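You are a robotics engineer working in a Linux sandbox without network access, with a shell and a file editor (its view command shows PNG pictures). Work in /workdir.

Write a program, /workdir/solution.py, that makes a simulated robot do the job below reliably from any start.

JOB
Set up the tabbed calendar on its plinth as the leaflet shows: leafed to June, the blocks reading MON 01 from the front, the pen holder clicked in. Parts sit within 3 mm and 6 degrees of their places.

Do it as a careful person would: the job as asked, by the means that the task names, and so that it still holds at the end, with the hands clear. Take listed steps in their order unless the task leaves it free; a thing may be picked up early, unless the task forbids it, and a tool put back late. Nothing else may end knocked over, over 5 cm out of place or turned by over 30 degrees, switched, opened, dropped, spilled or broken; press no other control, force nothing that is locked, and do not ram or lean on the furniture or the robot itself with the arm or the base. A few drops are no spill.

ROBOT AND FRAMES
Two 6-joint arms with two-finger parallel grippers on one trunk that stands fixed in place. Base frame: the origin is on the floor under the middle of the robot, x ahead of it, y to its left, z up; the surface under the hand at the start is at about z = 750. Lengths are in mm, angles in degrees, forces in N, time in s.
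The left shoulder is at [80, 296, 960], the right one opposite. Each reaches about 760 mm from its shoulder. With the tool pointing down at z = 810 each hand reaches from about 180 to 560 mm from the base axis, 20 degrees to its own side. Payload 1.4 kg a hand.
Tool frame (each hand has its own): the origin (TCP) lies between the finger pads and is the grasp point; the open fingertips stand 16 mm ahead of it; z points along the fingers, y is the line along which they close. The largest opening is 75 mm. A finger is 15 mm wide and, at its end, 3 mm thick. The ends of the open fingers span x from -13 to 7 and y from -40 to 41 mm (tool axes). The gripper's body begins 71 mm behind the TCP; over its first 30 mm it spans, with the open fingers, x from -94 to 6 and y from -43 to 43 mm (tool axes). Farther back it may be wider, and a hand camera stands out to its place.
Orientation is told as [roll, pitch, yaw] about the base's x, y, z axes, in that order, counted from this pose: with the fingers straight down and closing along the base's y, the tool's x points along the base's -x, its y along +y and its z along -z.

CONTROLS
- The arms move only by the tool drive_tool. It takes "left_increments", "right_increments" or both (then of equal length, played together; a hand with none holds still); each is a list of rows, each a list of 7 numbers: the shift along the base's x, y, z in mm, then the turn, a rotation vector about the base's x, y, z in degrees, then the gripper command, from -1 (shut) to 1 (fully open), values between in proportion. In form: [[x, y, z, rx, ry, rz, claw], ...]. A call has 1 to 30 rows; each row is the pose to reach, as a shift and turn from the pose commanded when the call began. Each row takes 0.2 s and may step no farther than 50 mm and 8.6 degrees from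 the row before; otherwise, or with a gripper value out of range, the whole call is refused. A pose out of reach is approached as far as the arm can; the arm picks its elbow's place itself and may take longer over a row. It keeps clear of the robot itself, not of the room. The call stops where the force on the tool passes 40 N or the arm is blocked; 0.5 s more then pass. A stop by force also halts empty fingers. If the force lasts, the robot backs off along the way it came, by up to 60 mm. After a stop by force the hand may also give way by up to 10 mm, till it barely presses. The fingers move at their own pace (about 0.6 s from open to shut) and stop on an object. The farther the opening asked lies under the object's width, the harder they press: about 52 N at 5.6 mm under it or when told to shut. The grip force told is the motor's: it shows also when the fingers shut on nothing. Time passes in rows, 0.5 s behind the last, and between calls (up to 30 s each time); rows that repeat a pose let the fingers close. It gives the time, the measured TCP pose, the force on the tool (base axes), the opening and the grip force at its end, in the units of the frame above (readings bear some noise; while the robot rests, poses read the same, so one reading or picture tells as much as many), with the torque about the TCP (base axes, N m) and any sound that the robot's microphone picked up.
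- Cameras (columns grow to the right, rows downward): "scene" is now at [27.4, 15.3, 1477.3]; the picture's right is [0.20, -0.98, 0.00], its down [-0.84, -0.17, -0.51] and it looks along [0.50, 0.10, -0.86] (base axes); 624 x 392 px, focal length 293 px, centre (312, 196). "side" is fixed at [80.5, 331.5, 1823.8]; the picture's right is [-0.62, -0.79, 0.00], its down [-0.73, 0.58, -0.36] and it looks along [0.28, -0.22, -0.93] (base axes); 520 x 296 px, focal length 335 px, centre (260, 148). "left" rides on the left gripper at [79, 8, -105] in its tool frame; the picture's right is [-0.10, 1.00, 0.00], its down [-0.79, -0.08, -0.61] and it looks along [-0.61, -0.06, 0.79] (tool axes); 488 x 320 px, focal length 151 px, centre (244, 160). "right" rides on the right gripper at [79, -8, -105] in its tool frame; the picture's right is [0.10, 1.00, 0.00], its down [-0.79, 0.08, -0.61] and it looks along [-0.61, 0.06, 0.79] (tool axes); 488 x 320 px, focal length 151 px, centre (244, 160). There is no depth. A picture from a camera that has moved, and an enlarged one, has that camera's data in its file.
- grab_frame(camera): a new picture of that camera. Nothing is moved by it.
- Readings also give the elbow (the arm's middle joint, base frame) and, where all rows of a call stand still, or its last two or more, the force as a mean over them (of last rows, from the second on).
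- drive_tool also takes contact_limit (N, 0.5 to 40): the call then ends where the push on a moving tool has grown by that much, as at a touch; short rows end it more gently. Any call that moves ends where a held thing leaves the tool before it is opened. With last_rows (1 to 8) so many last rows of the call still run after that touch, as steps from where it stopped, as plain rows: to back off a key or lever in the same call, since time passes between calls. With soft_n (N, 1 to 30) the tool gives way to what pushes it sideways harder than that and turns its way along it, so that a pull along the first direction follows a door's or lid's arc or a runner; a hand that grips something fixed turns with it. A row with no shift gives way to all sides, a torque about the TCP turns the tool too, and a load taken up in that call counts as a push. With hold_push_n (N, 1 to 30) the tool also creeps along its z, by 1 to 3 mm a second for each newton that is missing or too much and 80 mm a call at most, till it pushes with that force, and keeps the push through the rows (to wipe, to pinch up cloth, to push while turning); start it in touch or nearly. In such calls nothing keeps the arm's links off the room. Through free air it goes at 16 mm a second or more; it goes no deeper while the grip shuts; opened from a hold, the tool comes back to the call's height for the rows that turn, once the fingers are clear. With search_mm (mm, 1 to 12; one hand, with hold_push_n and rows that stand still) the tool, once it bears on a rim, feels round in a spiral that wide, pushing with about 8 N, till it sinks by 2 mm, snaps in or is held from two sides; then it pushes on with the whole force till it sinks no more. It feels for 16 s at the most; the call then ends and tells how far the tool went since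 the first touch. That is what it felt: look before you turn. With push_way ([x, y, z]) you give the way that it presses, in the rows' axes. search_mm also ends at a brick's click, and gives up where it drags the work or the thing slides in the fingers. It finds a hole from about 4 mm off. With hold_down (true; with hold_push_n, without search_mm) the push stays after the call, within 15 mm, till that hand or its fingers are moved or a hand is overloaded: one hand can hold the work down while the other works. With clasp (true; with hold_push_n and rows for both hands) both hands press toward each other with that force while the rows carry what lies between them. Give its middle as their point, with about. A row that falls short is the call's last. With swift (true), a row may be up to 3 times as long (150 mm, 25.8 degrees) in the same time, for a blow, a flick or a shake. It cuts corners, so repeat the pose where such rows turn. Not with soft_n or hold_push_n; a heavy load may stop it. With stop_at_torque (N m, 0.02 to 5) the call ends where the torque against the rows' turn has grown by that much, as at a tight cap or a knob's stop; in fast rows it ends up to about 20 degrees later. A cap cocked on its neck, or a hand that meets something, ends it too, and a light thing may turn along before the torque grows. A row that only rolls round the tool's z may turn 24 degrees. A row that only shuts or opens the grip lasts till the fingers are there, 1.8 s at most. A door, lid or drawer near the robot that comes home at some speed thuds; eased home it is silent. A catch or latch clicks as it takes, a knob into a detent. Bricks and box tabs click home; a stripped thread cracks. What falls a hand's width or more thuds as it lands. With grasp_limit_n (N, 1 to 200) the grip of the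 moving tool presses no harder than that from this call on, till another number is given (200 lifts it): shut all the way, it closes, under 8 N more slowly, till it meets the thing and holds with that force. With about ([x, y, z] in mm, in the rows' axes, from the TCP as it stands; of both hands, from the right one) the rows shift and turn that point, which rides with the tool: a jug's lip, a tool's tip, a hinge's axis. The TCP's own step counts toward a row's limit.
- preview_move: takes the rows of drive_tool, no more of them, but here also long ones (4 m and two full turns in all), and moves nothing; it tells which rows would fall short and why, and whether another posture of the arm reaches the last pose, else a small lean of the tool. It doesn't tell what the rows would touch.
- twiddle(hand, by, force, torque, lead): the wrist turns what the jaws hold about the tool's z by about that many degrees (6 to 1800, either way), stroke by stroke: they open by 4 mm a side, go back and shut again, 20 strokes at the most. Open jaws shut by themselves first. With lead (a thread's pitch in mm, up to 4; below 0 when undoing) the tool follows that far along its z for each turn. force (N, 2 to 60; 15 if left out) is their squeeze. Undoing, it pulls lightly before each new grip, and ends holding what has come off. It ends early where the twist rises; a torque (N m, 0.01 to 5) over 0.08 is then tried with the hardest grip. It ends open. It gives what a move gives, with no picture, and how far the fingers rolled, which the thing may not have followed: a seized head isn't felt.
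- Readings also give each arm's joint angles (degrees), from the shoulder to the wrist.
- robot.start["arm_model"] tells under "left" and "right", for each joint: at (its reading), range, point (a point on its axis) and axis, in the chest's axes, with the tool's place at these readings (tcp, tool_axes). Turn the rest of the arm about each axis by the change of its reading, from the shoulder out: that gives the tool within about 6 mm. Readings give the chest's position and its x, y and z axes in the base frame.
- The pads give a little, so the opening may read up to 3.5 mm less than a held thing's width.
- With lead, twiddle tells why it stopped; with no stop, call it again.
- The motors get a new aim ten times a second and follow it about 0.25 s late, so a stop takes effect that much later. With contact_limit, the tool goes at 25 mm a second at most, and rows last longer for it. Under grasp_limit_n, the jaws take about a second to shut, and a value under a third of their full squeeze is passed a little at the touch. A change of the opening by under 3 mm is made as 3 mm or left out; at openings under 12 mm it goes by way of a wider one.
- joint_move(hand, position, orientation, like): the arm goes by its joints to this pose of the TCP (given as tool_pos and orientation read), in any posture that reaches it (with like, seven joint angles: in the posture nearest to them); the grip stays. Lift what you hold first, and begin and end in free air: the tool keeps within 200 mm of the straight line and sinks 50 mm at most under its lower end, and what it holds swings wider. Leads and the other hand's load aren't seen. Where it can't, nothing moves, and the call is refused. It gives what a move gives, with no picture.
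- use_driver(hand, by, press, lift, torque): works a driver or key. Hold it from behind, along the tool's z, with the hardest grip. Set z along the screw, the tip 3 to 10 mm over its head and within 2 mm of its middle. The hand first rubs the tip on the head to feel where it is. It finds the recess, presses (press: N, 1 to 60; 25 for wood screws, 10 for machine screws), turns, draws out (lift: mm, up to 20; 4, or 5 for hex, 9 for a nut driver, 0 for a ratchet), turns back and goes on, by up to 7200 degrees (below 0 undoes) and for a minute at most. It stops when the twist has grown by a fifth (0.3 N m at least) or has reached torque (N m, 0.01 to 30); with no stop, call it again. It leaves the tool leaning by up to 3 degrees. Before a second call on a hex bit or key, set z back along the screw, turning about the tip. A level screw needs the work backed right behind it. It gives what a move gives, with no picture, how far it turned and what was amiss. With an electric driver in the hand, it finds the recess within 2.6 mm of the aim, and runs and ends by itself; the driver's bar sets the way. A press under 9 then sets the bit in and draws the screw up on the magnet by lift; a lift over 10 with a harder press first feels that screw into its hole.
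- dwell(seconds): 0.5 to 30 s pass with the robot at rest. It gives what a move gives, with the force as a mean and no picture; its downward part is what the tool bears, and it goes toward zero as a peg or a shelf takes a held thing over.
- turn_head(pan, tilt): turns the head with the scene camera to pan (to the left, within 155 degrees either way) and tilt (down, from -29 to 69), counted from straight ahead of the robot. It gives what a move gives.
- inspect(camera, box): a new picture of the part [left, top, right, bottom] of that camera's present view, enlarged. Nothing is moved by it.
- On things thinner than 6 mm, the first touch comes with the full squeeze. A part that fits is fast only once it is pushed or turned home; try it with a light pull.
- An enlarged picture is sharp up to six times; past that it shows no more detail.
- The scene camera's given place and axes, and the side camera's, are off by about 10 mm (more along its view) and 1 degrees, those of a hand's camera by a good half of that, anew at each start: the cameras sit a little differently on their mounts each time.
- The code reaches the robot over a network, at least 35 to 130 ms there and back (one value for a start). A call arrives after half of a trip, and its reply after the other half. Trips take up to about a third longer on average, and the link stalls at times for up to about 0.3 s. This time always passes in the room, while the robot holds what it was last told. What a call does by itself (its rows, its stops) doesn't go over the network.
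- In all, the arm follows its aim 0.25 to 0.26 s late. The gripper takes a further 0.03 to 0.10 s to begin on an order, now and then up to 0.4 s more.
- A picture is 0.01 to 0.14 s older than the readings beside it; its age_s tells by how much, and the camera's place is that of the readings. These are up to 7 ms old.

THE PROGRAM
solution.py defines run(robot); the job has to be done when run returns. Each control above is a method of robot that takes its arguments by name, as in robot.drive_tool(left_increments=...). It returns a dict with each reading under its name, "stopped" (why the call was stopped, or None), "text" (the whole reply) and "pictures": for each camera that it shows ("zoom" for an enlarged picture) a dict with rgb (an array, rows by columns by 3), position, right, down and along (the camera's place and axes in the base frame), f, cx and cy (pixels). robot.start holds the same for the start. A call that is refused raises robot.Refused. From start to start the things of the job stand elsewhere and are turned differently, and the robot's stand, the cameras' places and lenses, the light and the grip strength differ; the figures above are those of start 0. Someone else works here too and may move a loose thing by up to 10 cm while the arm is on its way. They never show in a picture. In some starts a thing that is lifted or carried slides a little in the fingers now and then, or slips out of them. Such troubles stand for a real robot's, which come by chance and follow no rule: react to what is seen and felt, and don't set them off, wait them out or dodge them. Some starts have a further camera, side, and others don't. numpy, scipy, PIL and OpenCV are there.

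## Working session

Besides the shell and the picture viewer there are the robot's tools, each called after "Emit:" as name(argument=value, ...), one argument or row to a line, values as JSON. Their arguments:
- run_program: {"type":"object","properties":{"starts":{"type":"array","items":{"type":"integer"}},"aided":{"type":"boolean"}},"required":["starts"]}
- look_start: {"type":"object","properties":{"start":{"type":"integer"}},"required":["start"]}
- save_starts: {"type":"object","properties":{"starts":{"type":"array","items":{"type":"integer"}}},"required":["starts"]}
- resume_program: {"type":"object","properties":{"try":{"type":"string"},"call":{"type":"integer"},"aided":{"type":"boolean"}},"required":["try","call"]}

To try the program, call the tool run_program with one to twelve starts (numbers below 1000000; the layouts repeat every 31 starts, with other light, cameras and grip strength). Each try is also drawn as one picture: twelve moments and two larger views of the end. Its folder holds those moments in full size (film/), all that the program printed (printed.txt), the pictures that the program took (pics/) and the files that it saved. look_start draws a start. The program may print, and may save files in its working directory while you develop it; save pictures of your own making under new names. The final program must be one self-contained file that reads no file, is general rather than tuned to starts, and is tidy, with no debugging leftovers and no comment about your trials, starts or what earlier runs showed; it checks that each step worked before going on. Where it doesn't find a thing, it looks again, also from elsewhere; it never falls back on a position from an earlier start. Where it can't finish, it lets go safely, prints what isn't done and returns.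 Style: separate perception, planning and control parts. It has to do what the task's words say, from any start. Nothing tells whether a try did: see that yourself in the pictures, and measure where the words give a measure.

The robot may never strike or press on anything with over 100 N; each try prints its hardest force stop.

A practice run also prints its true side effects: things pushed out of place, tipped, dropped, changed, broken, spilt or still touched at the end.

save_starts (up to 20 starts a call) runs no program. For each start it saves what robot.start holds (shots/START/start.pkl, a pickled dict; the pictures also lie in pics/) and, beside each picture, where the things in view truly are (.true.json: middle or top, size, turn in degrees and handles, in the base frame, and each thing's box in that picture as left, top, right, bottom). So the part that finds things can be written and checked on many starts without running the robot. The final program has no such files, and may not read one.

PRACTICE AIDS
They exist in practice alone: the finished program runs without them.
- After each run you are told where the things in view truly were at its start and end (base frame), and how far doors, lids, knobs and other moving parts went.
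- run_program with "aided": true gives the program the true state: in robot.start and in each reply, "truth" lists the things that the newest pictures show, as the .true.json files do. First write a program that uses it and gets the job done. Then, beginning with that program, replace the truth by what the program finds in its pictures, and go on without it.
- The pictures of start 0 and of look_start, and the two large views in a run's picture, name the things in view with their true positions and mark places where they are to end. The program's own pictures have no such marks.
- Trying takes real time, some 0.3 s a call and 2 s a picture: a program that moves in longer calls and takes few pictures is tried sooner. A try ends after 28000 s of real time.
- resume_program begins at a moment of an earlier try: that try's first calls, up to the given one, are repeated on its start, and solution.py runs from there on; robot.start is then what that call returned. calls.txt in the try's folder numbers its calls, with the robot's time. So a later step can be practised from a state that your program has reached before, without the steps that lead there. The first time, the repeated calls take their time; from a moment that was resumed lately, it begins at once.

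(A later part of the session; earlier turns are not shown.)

Emit:
run_program(
  starts=[30,201,305,412,523,634,745,856,967,1078,1189,1290],
)

```text
start 30: the program ran to its end; ended at 599 s after 527 calls; force stops 0; side effects: none; picture: runs/112_start30/film.png
truly, at the start (base frame, mm): calendar plinth middle [510.0, 55.0, 764.0], turned -91.0 degrees; date cube middle [349.0, -295.0, 770.0], turned -106.0 degrees; tabbed calendar middle [481.0, 393.0, 794.0], turned -91.0 degrees; weekday block middle [409.0, -217.0, 770.0], turned -83.0 degrees; date cube middle [375.0, -35.0, 770.0], turned 51.0 degrees; desk pen middle [578.0, -239.0, 827.0], turned -91.0 degrees; pen holder middle [579.0, -181.0, 807.0], turned -91.0 degrees; back board middle [470.0, 393.0, 792.0], turned to -0.0 degrees (shut 0.0, open 28.0); tabbed january leaf middle [490.0, 391.0, 798.0], turned to -0.0 degrees (shut 0.0, open 329.0); tabbed march leaf middle [491.0, 391.0, 798.0], turned to -0.0 degrees (shut 0.0, open 329.0); tabbed may leaf middle [491.0, 391.0, 797.0], turned to -0.0 degrees (shut 0.0, open 329.0); tabbed july leaf middle [491.0, 391.0, 797.0], turned to -0.0 degrees (shut 0.0, open 329.0); tabbed september leaf middle [492.0, 390.0, 796.0], turned to -0.0 degrees (shut 0.0, open 329.0); tabbed february leaf middle [490.0, 394.0, 798.0], turned to -0.0 degrees (shut 0.0, open 329.0); tabbed november leaf middle [492.0, 390.0, 796.0], turned to -0.0 degrees (shut 0.0, open 329.0); tabbed april leaf middle [491.0, 394.0, 798.0], turned to -0.0 degrees (shut 0.0, open 329.0)
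truly, at the end (base frame, mm): calendar plinth middle [510.0, 55.0, 764.0], turned -91.0 degrees; date cube middle [448.0, 77.0, 782.0], turned -91.0 degrees; tabbed calendar middle [523.0, 72.0, 855.0], turned -91.0 degrees; weekday block middle [449.0, 135.0, 782.0], turned -90.0 degrees; date cube middle [447.0, 37.0, 782.0], turned -91.0 degrees; desk pen middle [456.0, -81.0, 846.0], turned -90.0 degrees; pen holder middle [455.0, -79.0, 791.0], turned -135.0 degrees; pen middle [450.0, -605.0, 755.0], turned 5.0 degrees; memo block middle [510.0, 392.0, 773.0], turned -91.0 degrees; pen middle [490.0, -560.0, 755.0], turned -10.0 degrees; highlighter middle [470.0, -655.0, 759.0], turned -4.0 degrees; pad of post slips middle [420.0, -800.0, 754.0], turned -86.0 degrees
truly, parts that move: back board turns from 0 (shut) to 28 (open) degrees: -0 at the start, -0 to 28 on the way, 27.8 at the end; tabbed january leaf turns from 0 (shut) to 329 (open) degrees: -0 at the start, -0 to 329.9 on the way, 329.4 at the end; tabbed march leaf turns from 0 (shut) to 329 (open) degrees: -0 at the start, -0 to 329.8 on the way, 329.4 at the end; tabbed may leaf turns from 0 (shut) to 329 (open) degrees: -0 at the start, -0 to 329.8 on the way, 329.4 at the end; tabbed july leaf turns from 0 (shut) to 329 (open) degrees: -0 at the start, -0 to -0 on the way, -0 at the end; tabbed september leaf turns from 0 (shut) to 329 (open) degrees: -0 at the start, -0 to -0 on the way, -0 at the end; tabbed february leaf turns from 0 (shut) to 329 (open) degrees: -0 at the start, -0 to 330 on the way, 329.4 at the end; tabbed november leaf turns from 0 (shut) to 329 (open) degrees: -0 at the start, -0 to -0 on the way, -0 at the end
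The calendar is set up.

start 201: the program ran to its end; ended at 586 s after 506 calls; force stops 0; side effects: none; picture: runs/112_start201/film.png
truly, at the start (base frame, mm): calendar plinth middle [443.0, -32.0, 764.0], turned -108.0 degrees; date cube middle [348.0, -393.0, 770.0], turned 172.0 degrees; tabbed calendar middle [426.0, 301.0, 794.0], turned -90.0 degrees; weekday block middle [363.0, -309.0, 770.0], turned -82.0 degrees; date cube middle [447.0, -275.0, 770.0], turned 163.0 degrees; desk pen middle [532.0, -328.0, 827.0], turned -90.0 degrees; pen holder middle [533.0, -270.0, 807.0], turned -90.0 degrees; desk pad middle [432.0, 2.0, 752.0], turned -90.0 degrees; back board middle [415.0, 301.0, 792.0], turned to -0.0 degrees (shut 0.0, open 28.0); pen middle [440.0, -660.0, 755.0], turned -10.0 degrees; tabbed january leaf middle [435.0, 300.0, 798.0], turned to -0.0 degrees (shut 0.0, open 329.0); tabbed march leaf middle [435.0, 300.0, 798.0], turned to -0.0 degrees (shut 0.0, open 329.0); tabbed may leaf middle [436.0, 300.0, 797.0], turned to -0.0 degrees (shut 0.0, open 329.0); tabbed july leaf middle [436.0, 300.0, 797.0], turned to -0.0 degrees (shut 0.0, open 329.0); tabbed september leaf middle [436.0, 300.0, 796.0], turned to -0.0 degrees (shut 0.0, open 329.0); pen middle [400.0, -705.0, 755.0], turned 5.0 degrees
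truly, at the end (base frame, mm): calendar plinth middle [453.0, -37.0, 764.0], turned -90.0 degrees; date cube middle [391.0, -14.0, 782.0], turned -90.0 degrees; tabbed calendar middle [465.0, -20.0, 855.0], turned -91.0 degrees; weekday block middle [391.0, 43.0, 782.0], turned -90.0 degrees; date cube middle [391.0, -55.0, 782.0], turned -90.0 degrees; desk pen middle [402.0, -172.0, 846.0], turned -3.0 degrees; pen holder middle [400.0, -171.0, 791.0], turned -60.0 degrees; memo block middle [452.0, 302.0, 773.0], turned -92.0 degrees; pen middle [440.0, -660.0, 755.0], turned -10.0 degrees; pen middle [400.0, -705.0, 755.0], turned 5.0 degrees; highlighter middle [420.0, -755.0, 759.0], turned -4.0 degrees; drilled block middle [530.0, -300.0, 772.0], turned -92.0 degrees
truly, parts that move: back board turns from 0 (shut) to 28 (open) degrees: -0 at the start, -0 to 27.8 on the way, 27.8 at the end; tabbed january leaf turns from 0 (shut) to 329 (open) degrees: -0 at the start, -0 to 329.9 on the way, 329.3 at the end; tabbed march leaf turns from 0 (shut) to 329 (open) degrees: -0 at the start, -0 to 329.9 on the way, 329.4 at the end; tabbed may leaf turns from 0 (shut) to 329 (open) degrees: -0 at the start, -0 to 329.6 on the way, 329.4 at the end; tabbed july leaf turns from 0 (shut) to 329 (open) degrees: -0 at the start, -0 to -0 on the way, -0 at the end; tabbed september leaf turns from 0 (shut) to 329 (open) degrees: -0 at the start, -0 to -0 on the way, -0 at the end; tabbed february leaf turns from 0 (shut) to 329 (open) degrees: -0 at the start, -0 to 329.9 on the way, 329.4 at the end; tabbed april leaf turns from 0 (shut) to 329 (open) degrees: -0 at the start, -0 to 329.9 on the way, 329.4 at the end
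Trouble: the weekday block did not sink into its pocket.
The calendar is set up.

start 305: the program ran to its end; ended at 518 s after 443 calls; force stops 0; side effects: none; picture: runs/112_start305/film.png
truly, at the start (base frame, mm): calendar plinth middle [415.0, -30.0, 764.0], turned -89.0 degrees; date cube middle [560.0, -293.0, 768.0], turned 9.0 degrees; tabbed calendar middle [378.0, 307.0, 794.0], turned -89.0 degrees; weekday block middle [346.0, -299.0, 770.0], turned 4.0 degrees; date cube middle [427.0, -371.0, 770.0], turned -18.0 degrees; desk pen middle [489.0, -322.0, 827.0], turned -89.0 degrees; pen holder middle [489.0, -264.0, 807.0], turned -89.0 degrees; desk pad middle [386.0, 7.0, 752.0], turned -89.0 degrees; tabbed january leaf middle [387.0, 305.0, 798.0], turned to -0.0 degrees (shut 0.0, open 329.0); tabbed march leaf middle [387.0, 305.0, 798.0], turned to -0.0 degrees (shut 0.0, open 329.0); tabbed may leaf middle [388.0, 305.0, 797.0], turned to -0.0 degrees (shut 0.0, open 329.0); back board middle [367.0, 307.0, 792.0], turned to -0.0 degrees (shut 0.0, open 28.0); tabbed july leaf middle [388.0, 305.0, 797.0], turned to -0.0 degrees (shut 0.0, open 329.0); tabbed september leaf middle [388.0, 305.0, 796.0], turned to -0.0 degrees (shut 0.0, open 329.0); tabbed november leaf middle [389.0, 305.0, 796.0], turned to -0.0 degrees (shut 0.0, open 329.0); tabbed february leaf middle [387.0, 309.0, 798.0], turned to -0.0 degrees (shut 0.0, open 329.0)
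truly, at the end (base frame, mm): calendar plinth middle [414.0, -30.0, 764.0], turned -89.0 degrees; date cube middle [352.0, -8.0, 782.0], turned -89.0 degrees; tabbed calendar middle [425.0, -11.0, 855.0], turned -90.0 degrees; weekday block middle [351.0, 49.0, 782.0], turned -89.0 degrees; date cube middle [352.0, -50.0, 782.0], turned -89.0 degrees; desk pen middle [361.0, -165.0, 846.0], turned -61.0 degrees; pen holder middle [363.0, -165.0, 791.0], turned -74.0 degrees; memo block middle [406.0, 307.0, 773.0], turned -90.0 degrees; pen middle [390.0, -660.0, 755.0], turned -10.0 degrees; pen middle [350.0, -705.0, 755.0], turned 5.0 degrees; drilled block middle [487.0, -292.0, 772.0], turned -91.0 degrees; highlighter middle [370.0, -755.0, 759.0], turned -4.0 degrees
truly, parts that move: tabbed january leaf turns from 0 (shut) to 329 (open) degrees: -0 at the start, -0 to 329.5 on the way, 329.2 at the end; tabbed march leaf turns from 0 (shut) to 329 (open) degrees: -0 at the start, -0 to 329.2 on the way, 329.2 at the end; tabbed may leaf turns from 0 (shut) to 329 (open) degrees: -0 at the start, -0 to 329.2 on the way, 329.2 at the end; back board turns from 0 (shut) to 28 (open) degrees: -0 at the start, -0 to 28 on the way, 28 at the end; tabbed july leaf turns from 0 (shut) to 329 (open) degrees: -0 at the start, -0 to -0 on the way, -0 at the end; tabbed september leaf turns from 0 (shut) to 329 (open) degrees: -0 at the start, -0 to -0 on the way, -0 at the end; tabbed november leaf turns from 0 (shut) to 329 (open) degrees: -0 at the start, -0 to -0 on the way, -0 at the end; tabbed february leaf turns from 0 (shut) to 329 (open) degrees: -0 at the start, -0 to 329.3 on the way, 329.2 at the end
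The calendar is set up.

start 412: the program ran to its end; ended at 527 s after 459 calls; force stops 0; side effects: none; picture: runs/112_start412/film.png
truly, at the start (base frame, mm): calendar plinth middle [459.0, 31.0, 764.0], turned -90.0 degrees; date cube middle [318.0, -33.0, 770.0], turned 39.0 degrees; tabbed calendar middle [425.0, 369.0, 794.0], turned -90.0 degrees; weekday block middle [349.0, -227.0, 770.0], turned -41.0 degrees; date cube middle [426.0, -369.0, 769.0], turned 150.0 degrees; desk pen middle [533.0, -261.0, 827.0], turned -90.0 degrees; pen holder middle [533.0, -203.0, 807.0], turned -90.0 degrees; desk pad middle [431.0, 69.0, 752.0], turned -90.0 degrees; back board middle [413.0, 369.0, 792.0], turned to -0.0 degrees (shut 0.0, open 28.0); pen middle [440.0, -610.0, 755.0], turned -10.0 degrees; pen middle [400.0, -655.0, 755.0], turned 5.0 degrees; tabbed january leaf middle [434.0, 367.0, 798.0], turned to -0.0 degrees (shut 0.0, open 329.0); tabbed march leaf middle [434.0, 367.0, 798.0], turned to -0.0 degrees (shut 0.0, open 329.0); tabbed may leaf middle [434.0, 367.0, 797.0], turned to -0.0 degrees (shut 0.0, open 329.0); tabbed july leaf middle [434.0, 367.0, 797.0], turned to -0.0 degrees (shut 0.0, open 329.0); tabbed september leaf middle [435.0, 367.0, 796.0], turned to -0.0 degrees (shut 0.0, open 329.0)
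truly, at the end (base frame, mm): calendar plinth middle [459.0, 32.0, 764.0], turned -90.0 degrees; date cube middle [397.0, 55.0, 782.0], turned -90.0 degrees; tabbed calendar middle [470.0, 49.0, 855.0], turned -90.0 degrees; weekday block middle [396.0, 111.0, 782.0], turned -90.0 degrees; date cube middle [396.0, 14.0, 782.0], turned -90.0 degrees; desk pen middle [409.0, -102.0, 846.0], turned -62.0 degrees; pen holder middle [406.0, -103.0, 791.0], turned -74.0 degrees; memo block middle [453.0, 369.0, 773.0], turned -90.0 degrees; pen middle [440.0, -610.0, 755.0], turned -10.0 degrees; pen middle [400.0, -655.0, 755.0], turned 5.0 degrees; highlighter middle [420.0, -705.0, 759.0], turned -4.0 degrees; drilled block middle [532.0, -231.0, 772.0], turned -90.0 degrees
truly, parts that move: back board turns from 0 (shut) to 28 (open) degrees: -0 at the start, -0 to 28 on the way, 28 at the end; tabbed january leaf turns from 0 (shut) to 329 (open) degrees: -0 at the start, -0 to 330.3 on the way, 329.2 at the end; tabbed march leaf turns from 0 (shut) to 329 (open) degrees: -0 at the start, -0 to 329.8 on the way, 329.2 at the end; tabbed may leaf turns from 0 (shut) to 329 (open) degrees: -0 at the start, -0 to 329.2 on the way, 329.2 at the end; tabbed july leaf turns from 0 (shut) to 329 (open) degrees: -0 at the start, -0 to -0 on the way, -0 at the end; tabbed september leaf turns from 0 (shut) to 329 (open) degrees: -0 at the start, -0 to -0 on the way, -0 at the end; tabbed february leaf turns from 0 (shut) to 329 (open) degrees: -0 at the start, -0 to 330.3 on the way, 329.2 at the end; tabbed april leaf turns from 0 (shut) to 329 (open) degrees: -0 at the start, -0 to 329.8 on the way, 329.2 at the end
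Trouble: the weekday block is not where it was.
The calendar is set up.

start 523: the program ran to its end; ended at 572 s after 497 calls; force stops 0; side effects: none; picture: runs/112_start523/film.png
truly, at the start (base frame, mm): calendar plinth middle [507.0, 6.0, 764.0], turned -90.0 degrees; date cube middle [370.0, -40.0, 770.0], turned 107.0 degrees; tabbed calendar middle [473.0, 344.0, 794.0], turned -90.0 degrees; weekday block middle [439.0, -273.0, 770.0], turned -81.0 degrees; date cube middle [539.0, -365.0, 770.0], turned -132.0 degrees; desk pen middle [579.0, -286.0, 827.0], turned -90.0 degrees; pen holder middle [580.0, -228.0, 807.0], turned -90.0 degrees; desk pad middle [479.0, 44.0, 752.0], turned -90.0 degrees; back board middle [462.0, 344.0, 792.0], turned to -0.0 degrees (shut 0.0, open 28.0); pen middle [450.0, -655.0, 755.0], turned 5.0 degrees; tabbed january leaf middle [482.0, 342.0, 798.0], turned to -0.0 degrees (shut 0.0, open 329.0); tabbed march leaf middle [482.0, 342.0, 798.0], turned to -0.0 degrees (shut 0.0, open 329.0); tabbed may leaf middle [483.0, 342.0, 797.0], turned to -0.0 degrees (shut 0.0, open 329.0); tabbed july leaf middle [483.0, 342.0, 797.0], turned to -0.0 degrees (shut 0.0, open 329.0); tabbed september leaf middle [483.0, 342.0, 796.0], turned to -0.0 degrees (shut 0.0, open 329.0); tabbed november leaf middle [484.0, 342.0, 796.0], turned to -0.0 degrees (shut 0.0, open 329.0)
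truly, at the end (base frame, mm): calendar plinth middle [506.0, 6.0, 764.0], turned -90.0 degrees; date cube middle [444.0, 28.0, 782.0], turned -89.0 degrees; tabbed calendar middle [516.0, 23.0, 855.0], turned -89.0 degrees; weekday block middle [443.0, 86.0, 782.0], turned -90.0 degrees; date cube middle [443.0, -13.0, 782.0], turned -89.0 degrees; desk pen middle [455.0, -128.0, 846.0], turned -75.0 degrees; pen holder middle [454.0, -129.0, 791.0], turned -135.0 degrees; memo block middle [501.0, 344.0, 773.0], turned -91.0 degrees; pen middle [450.0, -655.0, 755.0], turned 5.0 degrees; pen middle [490.0, -610.0, 755.0], turned -10.0 degrees; highlighter middle [470.0, -705.0, 759.0], turned -4.0 degrees
truly, parts that move: back board turns from 0 (shut) to 28 (open) degrees: -0 at the start, -0 to 28 on the way, 27.9 at the end; tabbed january leaf turns from 0 (shut) to 329 (open) degrees: -0 at the start, -0 to 329.9 on the way, 329.3 at the end; tabbed march leaf turns from 0 (shut) to 329 (open) degrees: -0 at the start, -0 to 329.7 on the way, 329.3 at the end; tabbed may leaf turns from 0 (shut) to 329 (open) degrees: -0 at the start, -0 to 329.3 on the way, 329.3 at the end; tabbed july leaf turns from 0 (shut) to 329 (open) degrees: -0 at the start, -0 to -0 on the way, -0 at the end; tabbed september leaf turns from 0 (shut) to 329 (open) degrees: -0 at the start, -0 to -0 on the way, -0 at the end; tabbed november leaf turns from 0 (shut) to 329 (open) degrees: -0 at the start, -0 to -0 on the way, -0 at the end; tabbed february leaf turns from 0 (shut) to 329 (open) degrees: -0 at the start, -0 to 329.9 on the way, 329.3 at the end
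The calendar is set up.

start 634: the program ran to its end; ended at 973 s after 798 calls; force stops 0; side effects: none; picture: runs/112_start634/film.png
truly, at the start (base frame, mm): calendar plinth middle [512.0, 116.0, 764.0], turned -90.0 degrees; date cube middle [352.0, 155.0, 770.0], turned 13.0 degrees; tabbed calendar middle [482.0, 454.0, 794.0], turned -90.0 degrees; weekday block middle [412.0, -156.0, 770.0], turned -82.0 degrees; date cube middle [362.0, -175.0, 770.0], turned 99.0 degrees; desk pen middle [581.0, -177.0, 827.0], turned -90.0 degrees; pen holder middle [582.0, -119.0, 807.0], turned -90.0 degrees; desk pad middle [484.0, 154.0, 752.0], turned -90.0 degrees; pen middle [450.0, -555.0, 755.0], turned 5.0 degrees; pen middle [490.0, -510.0, 755.0], turned -10.0 degrees; back board middle [471.0, 454.0, 792.0], turned to -0.0 degrees (shut 0.0, open 28.0); tabbed january leaf middle [491.0, 452.0, 798.0], turned to -0.0 degrees (shut 0.0, open 329.0); tabbed march leaf middle [491.0, 452.0, 798.0], turned to -0.0 degrees (shut 0.0, open 329.0); tabbed may leaf middle [492.0, 452.0, 797.0], turned to -0.0 degrees (shut 0.0, open 329.0); tabbed july leaf middle [492.0, 452.0, 797.0], turned to -0.0 degrees (shut 0.0, open 329.0); tabbed september leaf middle [492.0, 452.0, 796.0], turned to -0.0 degrees (shut 0.0, open 329.0)
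truly, at the end (base frame, mm): calendar plinth middle [504.0, 124.0, 764.0], turned -91.0 degrees; date cube middle [441.0, 146.0, 782.0], turned -91.0 degrees; tabbed calendar middle [508.0, 136.0, 857.0], turned -91.0 degrees; weekday block middle [442.0, 204.0, 782.0], turned -91.0 degrees; date cube middle [441.0, 105.0, 782.0], turned -91.0 degrees; desk pen middle [449.0, -12.0, 846.0], turned -76.0 degrees; pen holder middle [449.0, -10.0, 791.0], turned -76.0 degrees; pen middle [450.0, -555.0, 755.0], turned 5.0 degrees; memo block middle [512.0, 453.0, 773.0], turned -91.0 degrees; pen middle [490.0, -510.0, 755.0], turned -10.0 degrees; highlighter middle [470.0, -605.0, 759.0], turned -4.0 degrees; pad of post slips middle [420.0, -750.0, 754.0], turned -86.0 degrees
truly, parts that move: back board turns from 0 (shut) to 28 (open) degrees: -0 at the start, -0 to 28 on the way, 20.9 at the end; tabbed january leaf turns from 0 (shut) to 329 (open) degrees: -0 at the start, -0 to 335.8 on the way, 335.8 at the end; tabbed march leaf turns from 0 (shut) to 329 (open) degrees: -0 at the start, -0 to 335.8 on the way, 335.8 at the end; tabbed may leaf turns from 0 (shut) to 329 (open) degrees: -0 at the start, -0 to 335.8 on the way, 335.8 at the end; tabbed july leaf turns from 0 (shut) to 329 (open) degrees: -0 at the start, -0 to -0 on the way, -0 at the end; tabbed september leaf turns from 0 (shut) to 329 (open) degrees: -0 at the start, -0 to -0 on the way, -0 at the end; tabbed february leaf turns from 0 (shut) to 329 (open) degrees: -0 at the start, -0 to 335.8 on the way, 335.8 at the end; tabbed april leaf turns from 0 (shut) to 329 (open) degrees: -0 at the start, -0 to 335.8 on the way, 335.8 at the end
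Trouble: the red cube is not where it was.
Not done: centring the calendar.

start 745: the program ran to its end; ended at 561 s after 445 calls; force stops 0; side effects: none; picture: runs/112_start745/film.png
truly, at the start (base frame, mm): calendar plinth middle [446.0, 68.0, 764.0], turned -94.0 degrees; date cube middle [398.0, -157.0, 770.0], turned -68.0 degrees; tabbed calendar middle [426.0, 386.0, 794.0], turned -90.0 degrees; weekday block middle [357.0, -223.0, 770.0], turned -82.0 degrees; date cube middle [472.0, -331.0, 770.0], turned 153.0 degrees; desk pen middle [526.0, -244.0, 827.0], turned -90.0 degrees; pen holder middle [527.0, -186.0, 807.0], turned -90.0 degrees; desk pad middle [429.0, 86.0, 752.0], turned -90.0 degrees; pen middle [440.0, -610.0, 755.0], turned -10.0 degrees; pen middle [400.0, -655.0, 755.0], turned 5.0 degrees; back board middle [415.0, 386.0, 792.0], turned to -0.0 degrees (shut 0.0, open 28.0); tabbed january leaf middle [435.0, 384.0, 798.0], turned to -0.0 degrees (shut 0.0, open 329.0); tabbed march leaf middle [436.0, 384.0, 798.0], turned to -0.0 degrees (shut 0.0, open 329.0); tabbed may leaf middle [436.0, 384.0, 797.0], turned to -0.0 degrees (shut 0.0, open 329.0); tabbed july leaf middle [436.0, 384.0, 797.0], turned to -0.0 degrees (shut 0.0, open 329.0); tabbed september leaf middle [437.0, 384.0, 796.0], turned to -0.0 degrees (shut 0.0, open 329.0)
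truly, at the end (base frame, mm): calendar plinth middle [446.0, 68.0, 764.0], turned -94.0 degrees; date cube middle [385.0, 95.0, 782.0], turned -94.0 degrees; tabbed calendar middle [459.0, 85.0, 855.0], turned -95.0 degrees; weekday block middle [389.0, 152.0, 782.0], turned -95.0 degrees; date cube middle [382.0, 55.0, 782.0], turned -94.0 degrees; desk pen middle [384.0, -60.0, 846.0], turned 103.0 degrees; pen holder middle [383.0, -62.0, 791.0], turned -61.0 degrees; memo block middle [455.0, 386.0, 773.0], turned -91.0 degrees; pen middle [400.0, -655.0, 755.0], turned 5.0 degrees; pen middle [440.0, -610.0, 755.0], turned -10.0 degrees; highlighter middle [420.0, -705.0, 759.0], turned -4.0 degrees
truly, parts that move: back board turns from 0 (shut) to 28 (open) degrees: -0 at the start, -0 to 28 on the way, 28 at the end; tabbed january leaf turns from 0 (shut) to 329 (open) degrees: -0 at the start, -0 to 329.9 on the way, 329.2 at the end; tabbed march leaf turns from 0 (shut) to 329 (open) degrees: -0 at the start, -0 to 329.6 on the way, 329.2 at the end; tabbed may leaf turns from 0 (shut) to 329 (open) degrees: -0 at the start, -0 to 329.2 on the way, 329.2 at the end; tabbed july leaf turns from 0 (shut) to 329 (open) degrees: -0 at the start, -0 to -0 on the way, -0 at the end; tabbed september leaf turns from 0 (shut) to 329 (open) degrees: -0 at the start, -0 to -0 on the way, -0 at the end; tabbed february leaf turns from 0 (shut) to 329 (open) degrees: -0 at the start, -0 to 329.9 on the way, 329.2 at the end; tabbed april leaf turns from 0 (shut) to 329 (open) degrees: -0 at the start, -0 to 329.6 on the way, 329.2 at the end
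The calendar is set up.

start 856: the program ran to its end; ended at 650 s after 496 calls; force stops 0; side effects: none; picture: runs/112_start856/film.png
truly, at the start (base frame, mm): calendar plinth middle [516.0, -88.0, 764.0], turned -90.0 degrees; date cube middle [324.0, -149.0, 769.0], turned 18.0 degrees; tabbed calendar middle [483.0, 250.0, 794.0], turned -90.0 degrees; weekday block middle [446.0, -369.0, 770.0], turned 1.0 degrees; date cube middle [484.0, -498.0, 768.0], turned 23.0 degrees; desk pen middle [587.0, -380.0, 827.0], turned -90.0 degrees; pen holder middle [588.0, -322.0, 807.0], turned -90.0 degrees; back board middle [472.0, 250.0, 792.0], turned to -0.0 degrees (shut 0.0, open 28.0); desk pad middle [488.0, -50.0, 752.0], turned -90.0 degrees; tabbed january leaf middle [492.0, 248.0, 798.0], turned to -0.0 degrees (shut 0.0, open 329.0); tabbed march leaf middle [493.0, 248.0, 798.0], turned to -0.0 degrees (shut 0.0, open 329.0); tabbed may leaf middle [493.0, 248.0, 797.0], turned to -0.0 degrees (shut 0.0, open 329.0); tabbed july leaf middle [493.0, 248.0, 797.0], turned to -0.0 degrees (shut 0.0, open 329.0); tabbed september leaf middle [494.0, 248.0, 796.0], turned to -0.0 degrees (shut 0.0, open 329.0); tabbed february leaf middle [492.0, 252.0, 798.0], turned to -0.0 degrees (shut 0.0, open 329.0); tabbed november leaf middle [494.0, 248.0, 796.0], turned to -0.0 degrees (shut 0.0, open 329.0)
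truly, at the end (base frame, mm): calendar plinth middle [516.0, -88.0, 764.0], turned -90.0 degrees; date cube middle [454.0, -65.0, 782.0], turned -88.0 degrees; tabbed calendar middle [527.0, -71.0, 855.0], turned -90.0 degrees; weekday block middle [454.0, -8.0, 782.0], turned -90.0 degrees; date cube middle [454.0, -106.0, 782.0], turned -89.0 degrees; desk pen middle [461.0, -222.0, 846.0], turned -121.0 degrees; pen holder middle [463.0, -222.0, 791.0], turned 0.0 degrees; pen middle [490.0, -710.0, 755.0], turned -10.0 degrees; memo block middle [512.0, 250.0, 773.0], turned -90.0 degrees; pen middle [450.0, -755.0, 755.0], turned 5.0 degrees; drilled block middle [585.0, -351.0, 772.0], turned -92.0 degrees
truly, parts that move: back board turns from 0 (shut) to 28 (open) degrees: -0 at the start, -0 to 28 on the way, 28 at the end; tabbed january leaf turns from 0 (shut) to 329 (open) degrees: -0 at the start, -0 to 329.7 on the way, 329.2 at the end; tabbed march leaf turns from 0 (shut) to 329 (open) degrees: -0 at the start, -0 to 329.4 on the way, 329.2 at the end; tabbed may leaf turns from 0 (shut) to 329 (open) degrees: -0 at the start, -0 to 329.2 on the way, 329.2 at the end; tabbed july leaf turns from 0 (shut) to 329 (open) degrees: -0 at the start, -0 to -0 on the way, -0 at the end; tabbed september leaf turns from 0 (shut) to 329 (open) degrees: -0 at the start, -0 to -0 on the way, -0 at the end; tabbed february leaf turns from 0 (shut) to 329 (open) degrees: -0 at the start, -0 to 329.7 on the way, 329.2 at the end; tabbed november leaf turns from 0 (shut) to 329 (open) degrees: -0 at the start, -0 to -0 on the way, -0 at the end
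Trouble: the pen holder did not sink into its hole.
The calendar is set up.

start 967: the program ran to its end; ended at 504 s after 430 calls; force stops 0; side effects: none; picture: runs/112_start967/film.png
truly, at the start (base frame, mm): calendar plinth middle [505.0, 39.0, 764.0], turned -90.0 degrees; date cube middle [455.0, -334.0, 770.0], turned 112.0 degrees; tabbed calendar middle [473.0, 377.0, 794.0], turned -90.0 degrees; weekday block middle [407.0, -233.0, 770.0], turned -82.0 degrees; date cube middle [339.0, -297.0, 770.0], turned -173.0 degrees; desk pen middle [576.0, -253.0, 827.0], turned -90.0 degrees; pen holder middle [577.0, -195.0, 807.0], turned -90.0 degrees; desk pad middle [477.0, 77.0, 752.0], turned -90.0 degrees; pen middle [450.0, -655.0, 755.0], turned 5.0 degrees; pen middle [490.0, -610.0, 755.0], turned -10.0 degrees; highlighter middle [470.0, -705.0, 759.0], turned -4.0 degrees; back board middle [462.0, 377.0, 792.0], turned to -0.0 degrees (shut 0.0, open 28.0); tabbed january leaf middle [482.0, 375.0, 798.0], turned to -0.0 degrees (shut 0.0, open 329.0); tabbed march leaf middle [482.0, 375.0, 798.0], turned to -0.0 degrees (shut 0.0, open 329.0); tabbed may leaf middle [483.0, 375.0, 797.0], turned to -0.0 degrees (shut 0.0, open 329.0); tabbed july leaf middle [483.0, 375.0, 797.0], turned to -0.0 degrees (shut 0.0, open 329.0)
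truly, at the end (base frame, mm): calendar plinth middle [505.0, 39.0, 764.0], turned -90.0 degrees; date cube middle [443.0, 62.0, 782.0], turned -90.0 degrees; tabbed calendar middle [516.0, 57.0, 855.0], turned -90.0 degrees; weekday block middle [443.0, 118.0, 782.0], turned -91.0 degrees; date cube middle [443.0, 22.0, 782.0], turned -90.0 degrees; desk pen middle [451.0, -95.0, 846.0], turned -76.0 degrees; pen holder middle [452.0, -95.0, 791.0], turned -135.0 degrees; memo block middle [501.0, 377.0, 773.0], turned -91.0 degrees; pen middle [450.0, -655.0, 755.0], turned 5.0 degrees; pen middle [490.0, -610.0, 755.0], turned -10.0 degrees; highlighter middle [470.0, -705.0, 759.0], turned -4.0 degrees
truly, parts that move: back board turns from 0 (shut) to 28 (open) degrees: -0 at the start, -0 to 28 on the way, 28 at the end; tabbed january leaf turns from 0 (shut) to 329 (open) degrees: -0 at the start, -0 to 330 on the way, 329.2 at the end; tabbed march leaf turns from 0 (shut) to 329 (open) degrees: -0 at the start, -0 to 329.4 on the way, 329.2 at the end; tabbed may leaf turns from 0 (shut) to 329 (open) degrees: -0 at the start, -0 to 329.2 on the way, 329.2 at the end; tabbed july leaf turns from 0 (shut) to 329 (open) degrees: -0 at the start, -0 to -0 on the way, -0 at the end; tabbed february leaf turns from 0 (shut) to 329 (open) degrees: -0 at the start, -0 to 329.4 on the way, 329.2 at the end; tabbed april leaf turns from 0 (shut) to 329 (open) degrees: -0 at the start, -0 to 329.2 on the way, 329.2 at the end; tabbed june leaf turns from 0 (shut) to 329 (open) degrees: -0 at the start, -0 to -0 on the way, -0 at the end
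The calendar is set up.

start 1078: the program ran to its end; ended at 577 s after 495 calls; force stops 0; side effects: none; picture: runs/112_start1078/film.png
truly, at the start (base frame, mm): calendar plinth middle [516.0, -88.0, 764.0], turned -90.0 degrees; date cube middle [603.0, -457.0, 770.0], turned 69.0 degrees; tabbed calendar middle [483.0, 250.0, 794.0], turned -90.0 degrees; weekday block middle [418.0, -360.0, 770.0], turned -82.0 degrees; date cube middle [486.0, -486.0, 769.0], turned 159.0 degrees; desk pen middle [587.0, -380.0, 827.0], turned -90.0 degrees; pen holder middle [588.0, -322.0, 807.0], turned -90.0 degrees; desk pad middle [488.0, -50.0, 752.0], turned -90.0 degrees; back board middle [472.0, 250.0, 792.0], turned to -0.0 degrees (shut 0.0, open 28.0); tabbed january leaf middle [492.0, 248.0, 798.0], turned to -0.0 degrees (shut 0.0, open 329.0); tabbed march leaf middle [493.0, 248.0, 798.0], turned to -0.0 degrees (shut 0.0, open 329.0); tabbed may leaf middle [493.0, 248.0, 797.0], turned to -0.0 degrees (shut 0.0, open 329.0); tabbed july leaf middle [493.0, 248.0, 797.0], turned to -0.0 degrees (shut 0.0, open 329.0); tabbed september leaf middle [494.0, 248.0, 796.0], turned to -0.0 degrees (shut 0.0, open 329.0); tabbed november leaf middle [494.0, 248.0, 796.0], turned to -0.0 degrees (shut 0.0, open 329.0); tabbed february leaf middle [492.0, 252.0, 798.0], turned to -0.0 degrees (shut 0.0, open 329.0)
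truly, at the end (base frame, mm): calendar plinth middle [516.0, -88.0, 764.0], turned -90.0 degrees; date cube middle [453.0, -65.0, 782.0], turned -90.0 degrees; tabbed calendar middle [527.0, -69.0, 855.0], turned -90.0 degrees; weekday block middle [453.0, -8.0, 782.0], turned -90.0 degrees; date cube middle [453.0, -107.0, 782.0], turned -90.0 degrees; desk pen middle [461.0, -223.0, 846.0], turned -120.0 degrees; pen holder middle [462.0, -222.0, 791.0], turned 90.0 degrees; memo block middle [512.0, 250.0, 773.0], turned -91.0 degrees; pen middle [490.0, -710.0, 755.0], turned -10.0 degrees; pen middle [450.0, -755.0, 755.0], turned 5.0 degrees; drilled block middle [585.0, -351.0, 772.0], turned -88.0 degrees
truly, parts that move: back board turns from 0 (shut) to 28 (open) degrees: -0 at the start, -0 to 28 on the way, 28 at the end; tabbed january leaf turns from 0 (shut) to 329 (open) degrees: -0 at the start, -0 to 330 on the way, 329.2 at the end; tabbed march leaf turns from 0 (shut) to 329 (open) degrees: -0 at the start, -0 to 329.6 on the way, 329.2 at the end; tabbed may leaf turns from 0 (shut) to 329 (open) degrees: -0 at the start, -0 to 329.2 on the way, 329.2 at the end; tabbed july leaf turns from 0 (shut) to 329 (open) degrees: -0 at the start, -0 to -0 on the way, -0 at the end; tabbed september leaf turns from 0 (shut) to 329 (open) degrees: -0 at the start, -0 to -0 on the way, -0 at the end; tabbed november leaf turns from 0 (shut) to 329 (open) degrees: -0 at the start, -0 to -0 on the way, -0 at the end; tabbed february leaf turns from 0 (shut) to 329 (open) degrees: -0 at the start, -0 to 330 on the way, 329.2 at the end
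The calendar is set up.

start 1189: the program ran to its end; ended at 581 s after 474 calls; force stops 0; side effects: none; picture: runs/112_start1189/film.png
truly, at the start (base frame, mm): calendar plinth middle [466.0, 62.0, 764.0], turned -90.0 degrees; date cube middle [283.0, -119.0, 770.0], turned 106.0 degrees; tabbed calendar middle [433.0, 400.0, 794.0], turned -90.0 degrees; weekday block middle [391.0, -213.0, 770.0], turned 173.0 degrees; date cube middle [347.0, -278.0, 770.0], turned 63.0 degrees; desk pen middle [537.0, -230.0, 827.0], turned -90.0 degrees; pen holder middle [538.0, -172.0, 807.0], turned -90.0 degrees; desk pad middle [438.0, 100.0, 752.0], turned -90.0 degrees; pen middle [400.0, -605.0, 755.0], turned 5.0 degrees; pen middle [440.0, -560.0, 755.0], turned -10.0 degrees; highlighter middle [420.0, -655.0, 759.0], turned -4.0 degrees; back board middle [422.0, 400.0, 792.0], turned to -0.0 degrees (shut 0.0, open 28.0); tabbed january leaf middle [442.0, 398.0, 798.0], turned to -0.0 degrees (shut 0.0, open 329.0); tabbed march leaf middle [443.0, 398.0, 798.0], turned to -0.0 degrees (shut 0.0, open 329.0); tabbed may leaf middle [443.0, 398.0, 797.0], turned to -0.0 degrees (shut 0.0, open 329.0); tabbed july leaf middle [443.0, 398.0, 797.0], turned to -0.0 degrees (shut 0.0, open 329.0)
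truly, at the end (base frame, mm): calendar plinth middle [466.0, 62.0, 764.0], turned -90.0 degrees; date cube middle [403.0, 85.0, 782.0], turned -90.0 degrees; tabbed calendar middle [477.0, 80.0, 855.0], turned -90.0 degrees; weekday block middle [404.0, 142.0, 782.0], turned -91.0 degrees; date cube middle [403.0, 43.0, 782.0], turned -90.0 degrees; desk pen middle [413.0, -74.0, 846.0], turned -15.0 degrees; pen holder middle [413.0, -72.0, 791.0], turned -80.0 degrees; memo block middle [462.0, 400.0, 773.0], turned -90.0 degrees; pen middle [400.0, -605.0, 755.0], turned 5.0 degrees; pen middle [440.0, -560.0, 755.0], turned -10.0 degrees; highlighter middle [420.0, -655.0, 759.0], turned -4.0 degrees; pad of post slips middle [370.0, -800.0, 754.0], turned -86.0 degrees
truly, parts that move: back board turns from 0 (shut) to 28 (open) degrees: -0 at the start, -0 to 28 on the way, 28 at the end; tabbed january leaf turns from 0 (shut) to 329 (open) degrees: -0 at the start, -0 to 330.1 on the way, 329.2 at the end; tabbed march leaf turns from 0 (shut) to 329 (open) degrees: -0 at the start, -0 to 329.3 on the way, 329.2 at the end; tabbed may leaf turns from 0 (shut) to 329 (open) degrees: -0 at the start, -0 to 329.2 on the way, 329.2 at the end; tabbed july leaf turns from 0 (shut) to 329 (open) degrees: -0 at the start, -0 to -0 on the way, -0 at the end; tabbed february leaf turns from 0 (shut) to 329 (open) degrees: -0 at the start, -0 to 329.5 on the way, 329.2 at the end; tabbed april leaf turns from 0 (shut) to 329 (open) degrees: -0 at the start, -0 to 329.2 on the way, 329.2 at the end; tabbed june leaf turns from 0 (shut) to 329 (open) degrees: -0 at the start, -0 to -0 on the way, -0 at the end
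The calendar is set up.

start 1290: the program ran to its end; ended at 731 s after 561 calls; force stops 0; side effects: none; picture: runs/112_start1290/film.png
truly, at the start (base frame, mm): calendar plinth middle [516.0, -88.0, 764.0], turned -90.0 degrees; date cube middle [324.0, -149.0, 769.0], turned 18.0 degrees; tabbed calendar middle [483.0, 250.0, 794.0], turned -90.0 degrees; weekday block middle [446.0, -369.0, 770.0], turned 1.0 degrees; date cube middle [484.0, -498.0, 768.0], turned 23.0 degrees; desk pen middle [587.0, -380.0, 827.0], turned -90.0 degrees; pen holder middle [588.0, -322.0, 807.0], turned -90.0 degrees; desk pad middle [488.0, -50.0, 752.0], turned -90.0 degrees; back board middle [472.0, 250.0, 792.0], turned to -0.0 degrees (shut 0.0, open 28.0); tabbed january leaf middle [492.0, 248.0, 798.0], turned to -0.0 degrees (shut 0.0, open 329.0); tabbed march leaf middle [492.0, 248.0, 798.0], turned to -0.0 degrees (shut 0.0, open 329.0); tabbed may leaf middle [493.0, 248.0, 797.0], turned to -0.0 degrees (shut 0.0, open 329.0); tabbed july leaf middle [493.0, 248.0, 797.0], turned to -0.0 degrees (shut 0.0, open 329.0); tabbed september leaf middle [493.0, 248.0, 796.0], turned to -0.0 degrees (shut 0.0, open 329.0); tabbed november leaf middle [494.0, 248.0, 796.0], turned to -0.0 degrees (shut 0.0, open 329.0); tabbed february leaf middle [492.0, 252.0, 798.0], turned to -0.0 degrees (shut 0.0, open 329.0)
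truly, at the end (base frame, mm): calendar plinth middle [515.0, -87.0, 764.0], turned -90.0 degrees; date cube middle [453.0, -64.0, 782.0], turned -90.0 degrees; tabbed calendar middle [526.0, -70.0, 855.0], turned -91.0 degrees; weekday block middle [453.0, -7.0, 782.0], turned -90.0 degrees; date cube middle [453.0, -106.0, 782.0], turned -90.0 degrees; desk pen middle [461.0, -223.0, 846.0], turned -121.0 degrees; pen holder middle [462.0, -221.0, 791.0], turned 0.0 degrees; pen middle [490.0, -710.0, 755.0], turned -10.0 degrees; memo block middle [512.0, 250.0, 773.0], turned -91.0 degrees; pen middle [450.0, -755.0, 755.0], turned 5.0 degrees; drilled block middle [588.0, -350.0, 772.0], turned -89.0 degrees
truly, parts that move: back board turns from 0 (shut) to 28 (open) degrees: -0 at the start, -0 to 28 on the way, 28 at the end; tabbed january leaf turns from 0 (shut) to 329 (open) degrees: -0 at the start, -0 to 330 on the way, 329.2 at the end; tabbed march leaf turns from 0 (shut) to 329 (open) degrees: -0 at the start, -0 to 329.5 on the way, 329.2 at the end; tabbed may leaf turns from 0 (shut) to 329 (open) degrees: -0 at the start, -0 to 329.2 on the way, 329.2 at the end; tabbed july leaf turns from 0 (shut) to 329 (open) degrees: -0 at the start, -0 to -0 on the way, -0 at the end; tabbed september leaf turns from 0 (shut) to 329 (open) degrees: -0 at the start, -0 to -0 on the way, -0 at the end; tabbed november leaf turns from 0 (shut) to 329 (open) degrees: -0 at the start, -0 to -0 on the way, -0 at the end; tabbed february leaf turns from 0 (shut) to 329 (open) degrees: -0 at the start, -0 to 330 on the way, 329.2 at the end
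Trouble: the weekday block did not sink into its pocket.
Trouble: the weekday block is not where it was.
Trouble: the weekday block is not where it was.
The calendar is set up.
```

View /workdir/runs/112_start634/film.png

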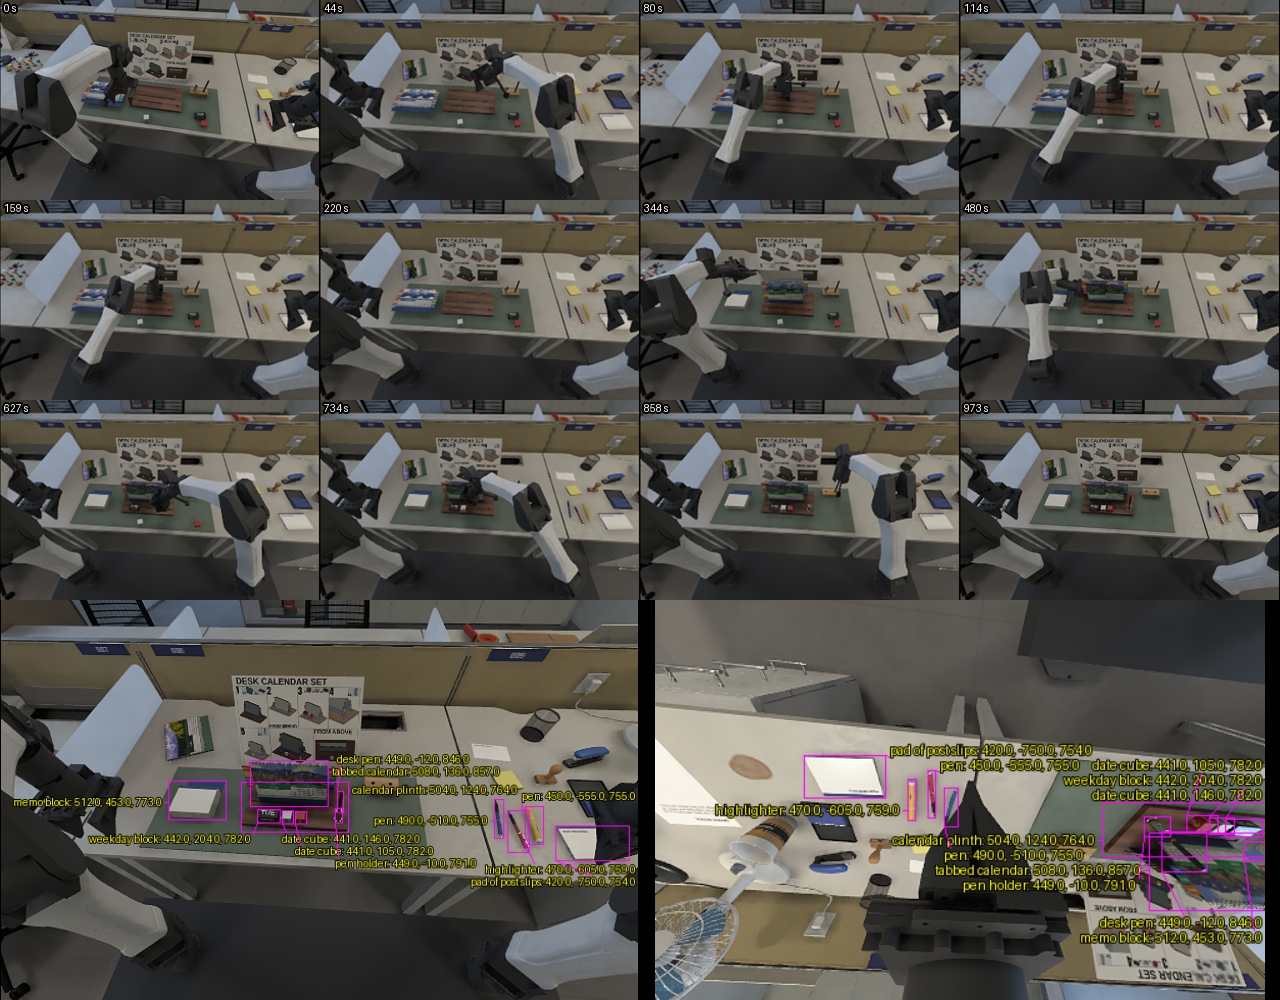

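```bash
cd /workdir/runs/112_start634 && ls; ls pics | wc -l; sed -n '1,12p' calls.txt | cut -c1-250; cat printed.txt
```

```text
calls.txt
film
film.png
pics
printed.txt
solution.py
390
1 2.2 s drive_tool
2 3.6 s drive_tool
3 4.8 s turn_head
4 4.9 s grab_frame
5 6.0 s inspect
6 6.3 s inspect
7 6.8 s inspect
8 7.2 s inspect
9 7.3 s inspect
10 7.8 s inspect
11 8.0 s inspect
12 8.3 s inspect
Trouble: the red cube is not where it was.
Not done: centring the calendar.
```

```bash
cd /workdir && ./rs
```

```text
(no output)
```

Emit:
run_program(
  starts=[634],
  aided=true,
)

```text
start 634: the program ran to its end; ended at 642 s after 535 calls; force stops 0; side effects: none; picture: runs/113_start634/film.png
truly, at the start (base frame, mm): calendar plinth middle [512.0, 116.0, 764.0], turned -90.0 degrees; date cube middle [352.0, 155.0, 770.0], turned 13.0 degrees; tabbed calendar middle [482.0, 454.0, 794.0], turned -90.0 degrees; weekday block middle [412.0, -156.0, 770.0], turned -82.0 degrees; date cube middle [362.0, -175.0, 770.0], turned 99.0 degrees; desk pen middle [581.0, -177.0, 827.0], turned -90.0 degrees; pen holder middle [582.0, -119.0, 807.0], turned -90.0 degrees; desk pad middle [484.0, 154.0, 752.0], turned -90.0 degrees; pen middle [450.0, -555.0, 755.0], turned 5.0 degrees; pen middle [490.0, -510.0, 755.0], turned -10.0 degrees; back board middle [471.0, 454.0, 792.0], turned to -0.0 degrees (shut 0.0, open 28.0); tabbed january leaf middle [491.0, 452.0, 798.0], turned to -0.0 degrees (shut 0.0, open 329.0); tabbed march leaf middle [491.0, 452.0, 798.0], turned to -0.0 degrees (shut 0.0, open 329.0); tabbed may leaf middle [492.0, 452.0, 797.0], turned to -0.0 degrees (shut 0.0, open 329.0); tabbed july leaf middle [492.0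, 452.0, 797.0], turned to -0.0 degrees (shut 0.0, open 329.0); tabbed september leaf middle [492.0, 452.0, 796.0], turned to -0.0 degrees (shut 0.0, open 329.0)
truly, at the end (base frame, mm): calendar plinth middle [504.0, 91.0, 764.0], turned -89.0 degrees; date cube middle [441.0, 113.0, 782.0], turned -89.0 degrees; tabbed calendar middle [516.0, 110.0, 855.0], turned -90.0 degrees; weekday block middle [440.0, 169.0, 782.0], turned -90.0 degrees; date cube middle [442.0, 71.0, 782.0], turned -89.0 degrees; desk pen middle [453.0, -45.0, 846.0], turned -89.0 degrees; pen holder middle [453.0, -44.0, 791.0], turned -89.0 degrees; pen middle [450.0, -555.0, 755.0], turned 5.0 degrees; memo block middle [511.0, 453.0, 773.0], turned -91.0 degrees; pen middle [490.0, -510.0, 755.0], turned -10.0 degrees; highlighter middle [470.0, -605.0, 759.0], turned -4.0 degrees; pad of post slips middle [420.0, -750.0, 754.0], turned -86.0 degrees
truly, parts that move: back board turns from 0 (shut) to 28 (open) degrees: -0 at the start, -0 to 28 on the way, 27.9 at the end; tabbed january leaf turns from 0 (shut) to 329 (open) degrees: -0 at the start, -0 to 329.4 on the way, 329.3 at the end; tabbed march leaf turns from 0 (shut) to 329 (open) degrees: -0 at the start, -0 to 329.4 on the way, 329.3 at the end; tabbed may leaf turns from 0 (shut) to 329 (open) degrees: -0 at the start, -0 to 329.3 on the way, 329.3 at the end; tabbed july leaf turns from 0 (shut) to 329 (open) degrees: -0 at the start, -0 to -0 on the way, -0 at the end; tabbed september leaf turns from 0 (shut) to 329 (open) degrees: -0 at the start, -0 to -0 on the way, -0 at the end; tabbed february leaf turns from 0 (shut) to 329 (open) degrees: -0 at the start, -0 to 329.4 on the way, 329.3 at the end;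 tabbed april leaf turns from 0 (shut) to 329 (open) degrees: -0 at the start, -0 to 329.4 on the way, 329.3 at the end
Trouble: the weekday block did not sink into its pocket.
The calendar is set up.
```

```bash
cd /workdir && grep -E '^## ' runs/113_start634/log.txt | cut -c1-200 | head -32; grep -l 'move_plinth' runs/1{0,1}*/log.txt | while read f; do echo $(dirname $f) $(grep -c '^## move_plinth' $f); done | tr '\n' ';'
```

```text
## is_ready False  call 2 t 3.6 
## get_ready None  call 49 t 60.9 
## is_ready True  call 49 t 60.9 
## plinth_is_handy False  call 50 t 60.9 
## move_plinth None  call 86 t 97.8 
## plinth_is_handy False  call 88 t 101.7 
## move_plinth None  call 123 t 137.3 
## plinth_is_handy True  call 125 t 141.0 
## calendar_stands False  call 126 t 141.0 
## watch [ 1.   0.5 23.4] 76.2 spread 28.5 cale[ 0.6  0.7 23.2] -1/77 []
## watch [ 2.2 -0.4 11.9] 76.3 spread 28.5 cale[ 2.6  0.7 11.2] 0/77 []
## watch [2.  0.3 2.1] 76.1 spread 28.5 cale[2.6 0.7 1.2] 0/77 []
## stand_calendar None  call 179 t 213.1 
## calendar_stands True [ 3.5  0.1 -0. ] m0 call 185 t 221.3 cale[ 3.6  0.7 -0.8] 0/76
## shows_june False [ 3.5  0.1 -0. ] m0 call 186 t 221.3 cale[ 3.6  0.7 -0.8] 0/76
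## turn_leaf None  call 194 t 238.6 
## shows_june False [ 2.3 -0.  -0. ] m1 call 196 t 242.7 cale[ 2.6  0.7 -0.8] -1/76
## turn_leaf None  call 206 t 259.3 
## shows_june False [ 2.4 -0.2 -0. ] m2 call 208 t 262.8 cale[ 2.6  0.7 -0.8] 0/76
## turn_leaf None  call 216 t 278.5 
## shows_june False [ 1.1  0.2 -0. ] m3 call 218 t 282.4 cale[ 0.6  0.7 -0.8] -1/76
## turn_leaf None  call 226 t 297.6 
## shows_june False [ 1.8 -0.5 -0. ] m4 call 228 t 301.2 cale[ 1.6 -0.3 -0.8] 0/76
## turn_leaf None  call 237 t 317.5 
## shows_june True [-1.1  0.2 -0. ] m5 call 239 t 321.4 cale[-1.4  0.7 -0.8] -1/76
## calendar_is_centred True [-1.2  0.2 -0. ] m5 call 240 t 321.4 cale[-1.4  0.7 -0.8] -1/76
## is_seated_weekday False [328.8 -32.  -13.1   0.    0.9   8.5] call 242 t 321.4 cale[-1.4  0.7 -0.8] -1/76
## hover weekday right true-believed [1.6 2.6 0.5] tilt 8 9 toolz [-0.7  0.1 -0.7] grip [ 1.6  0.5  2.9 -0.9  1.9 -0.2] call 268
## TROUBLE seat_weekday the weekday block did not sink into its pocket call 273 t 357.7 [0.0, 29.2]
## is_seated_weekday False [328.8 -32.  -13.1   0.    0.9   8.5] call 279 t 366.6 cale[-1.4  0.7 -0.8] -1/76
## hover weekday right true-believed [ 4.6  2.1 -0.7] tilt 10 9 toolz [-0.8  0.1 -0.6] grip [ 1.2  0.5  2.7 -1.   2.2 -0.3] call 289
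## askew weekday False 1.4 [1.1 0.2 0.4] 2.9 [2.5 0.2 0.5] true -0.3 0
runs/102_start107 1;runs/102_start118 1;runs/108_start122 1;runs/108_start126 1;runs/110_start136 2;runs/110_start138 1;runs/110_start139 1;runs/113_start634 2;
```

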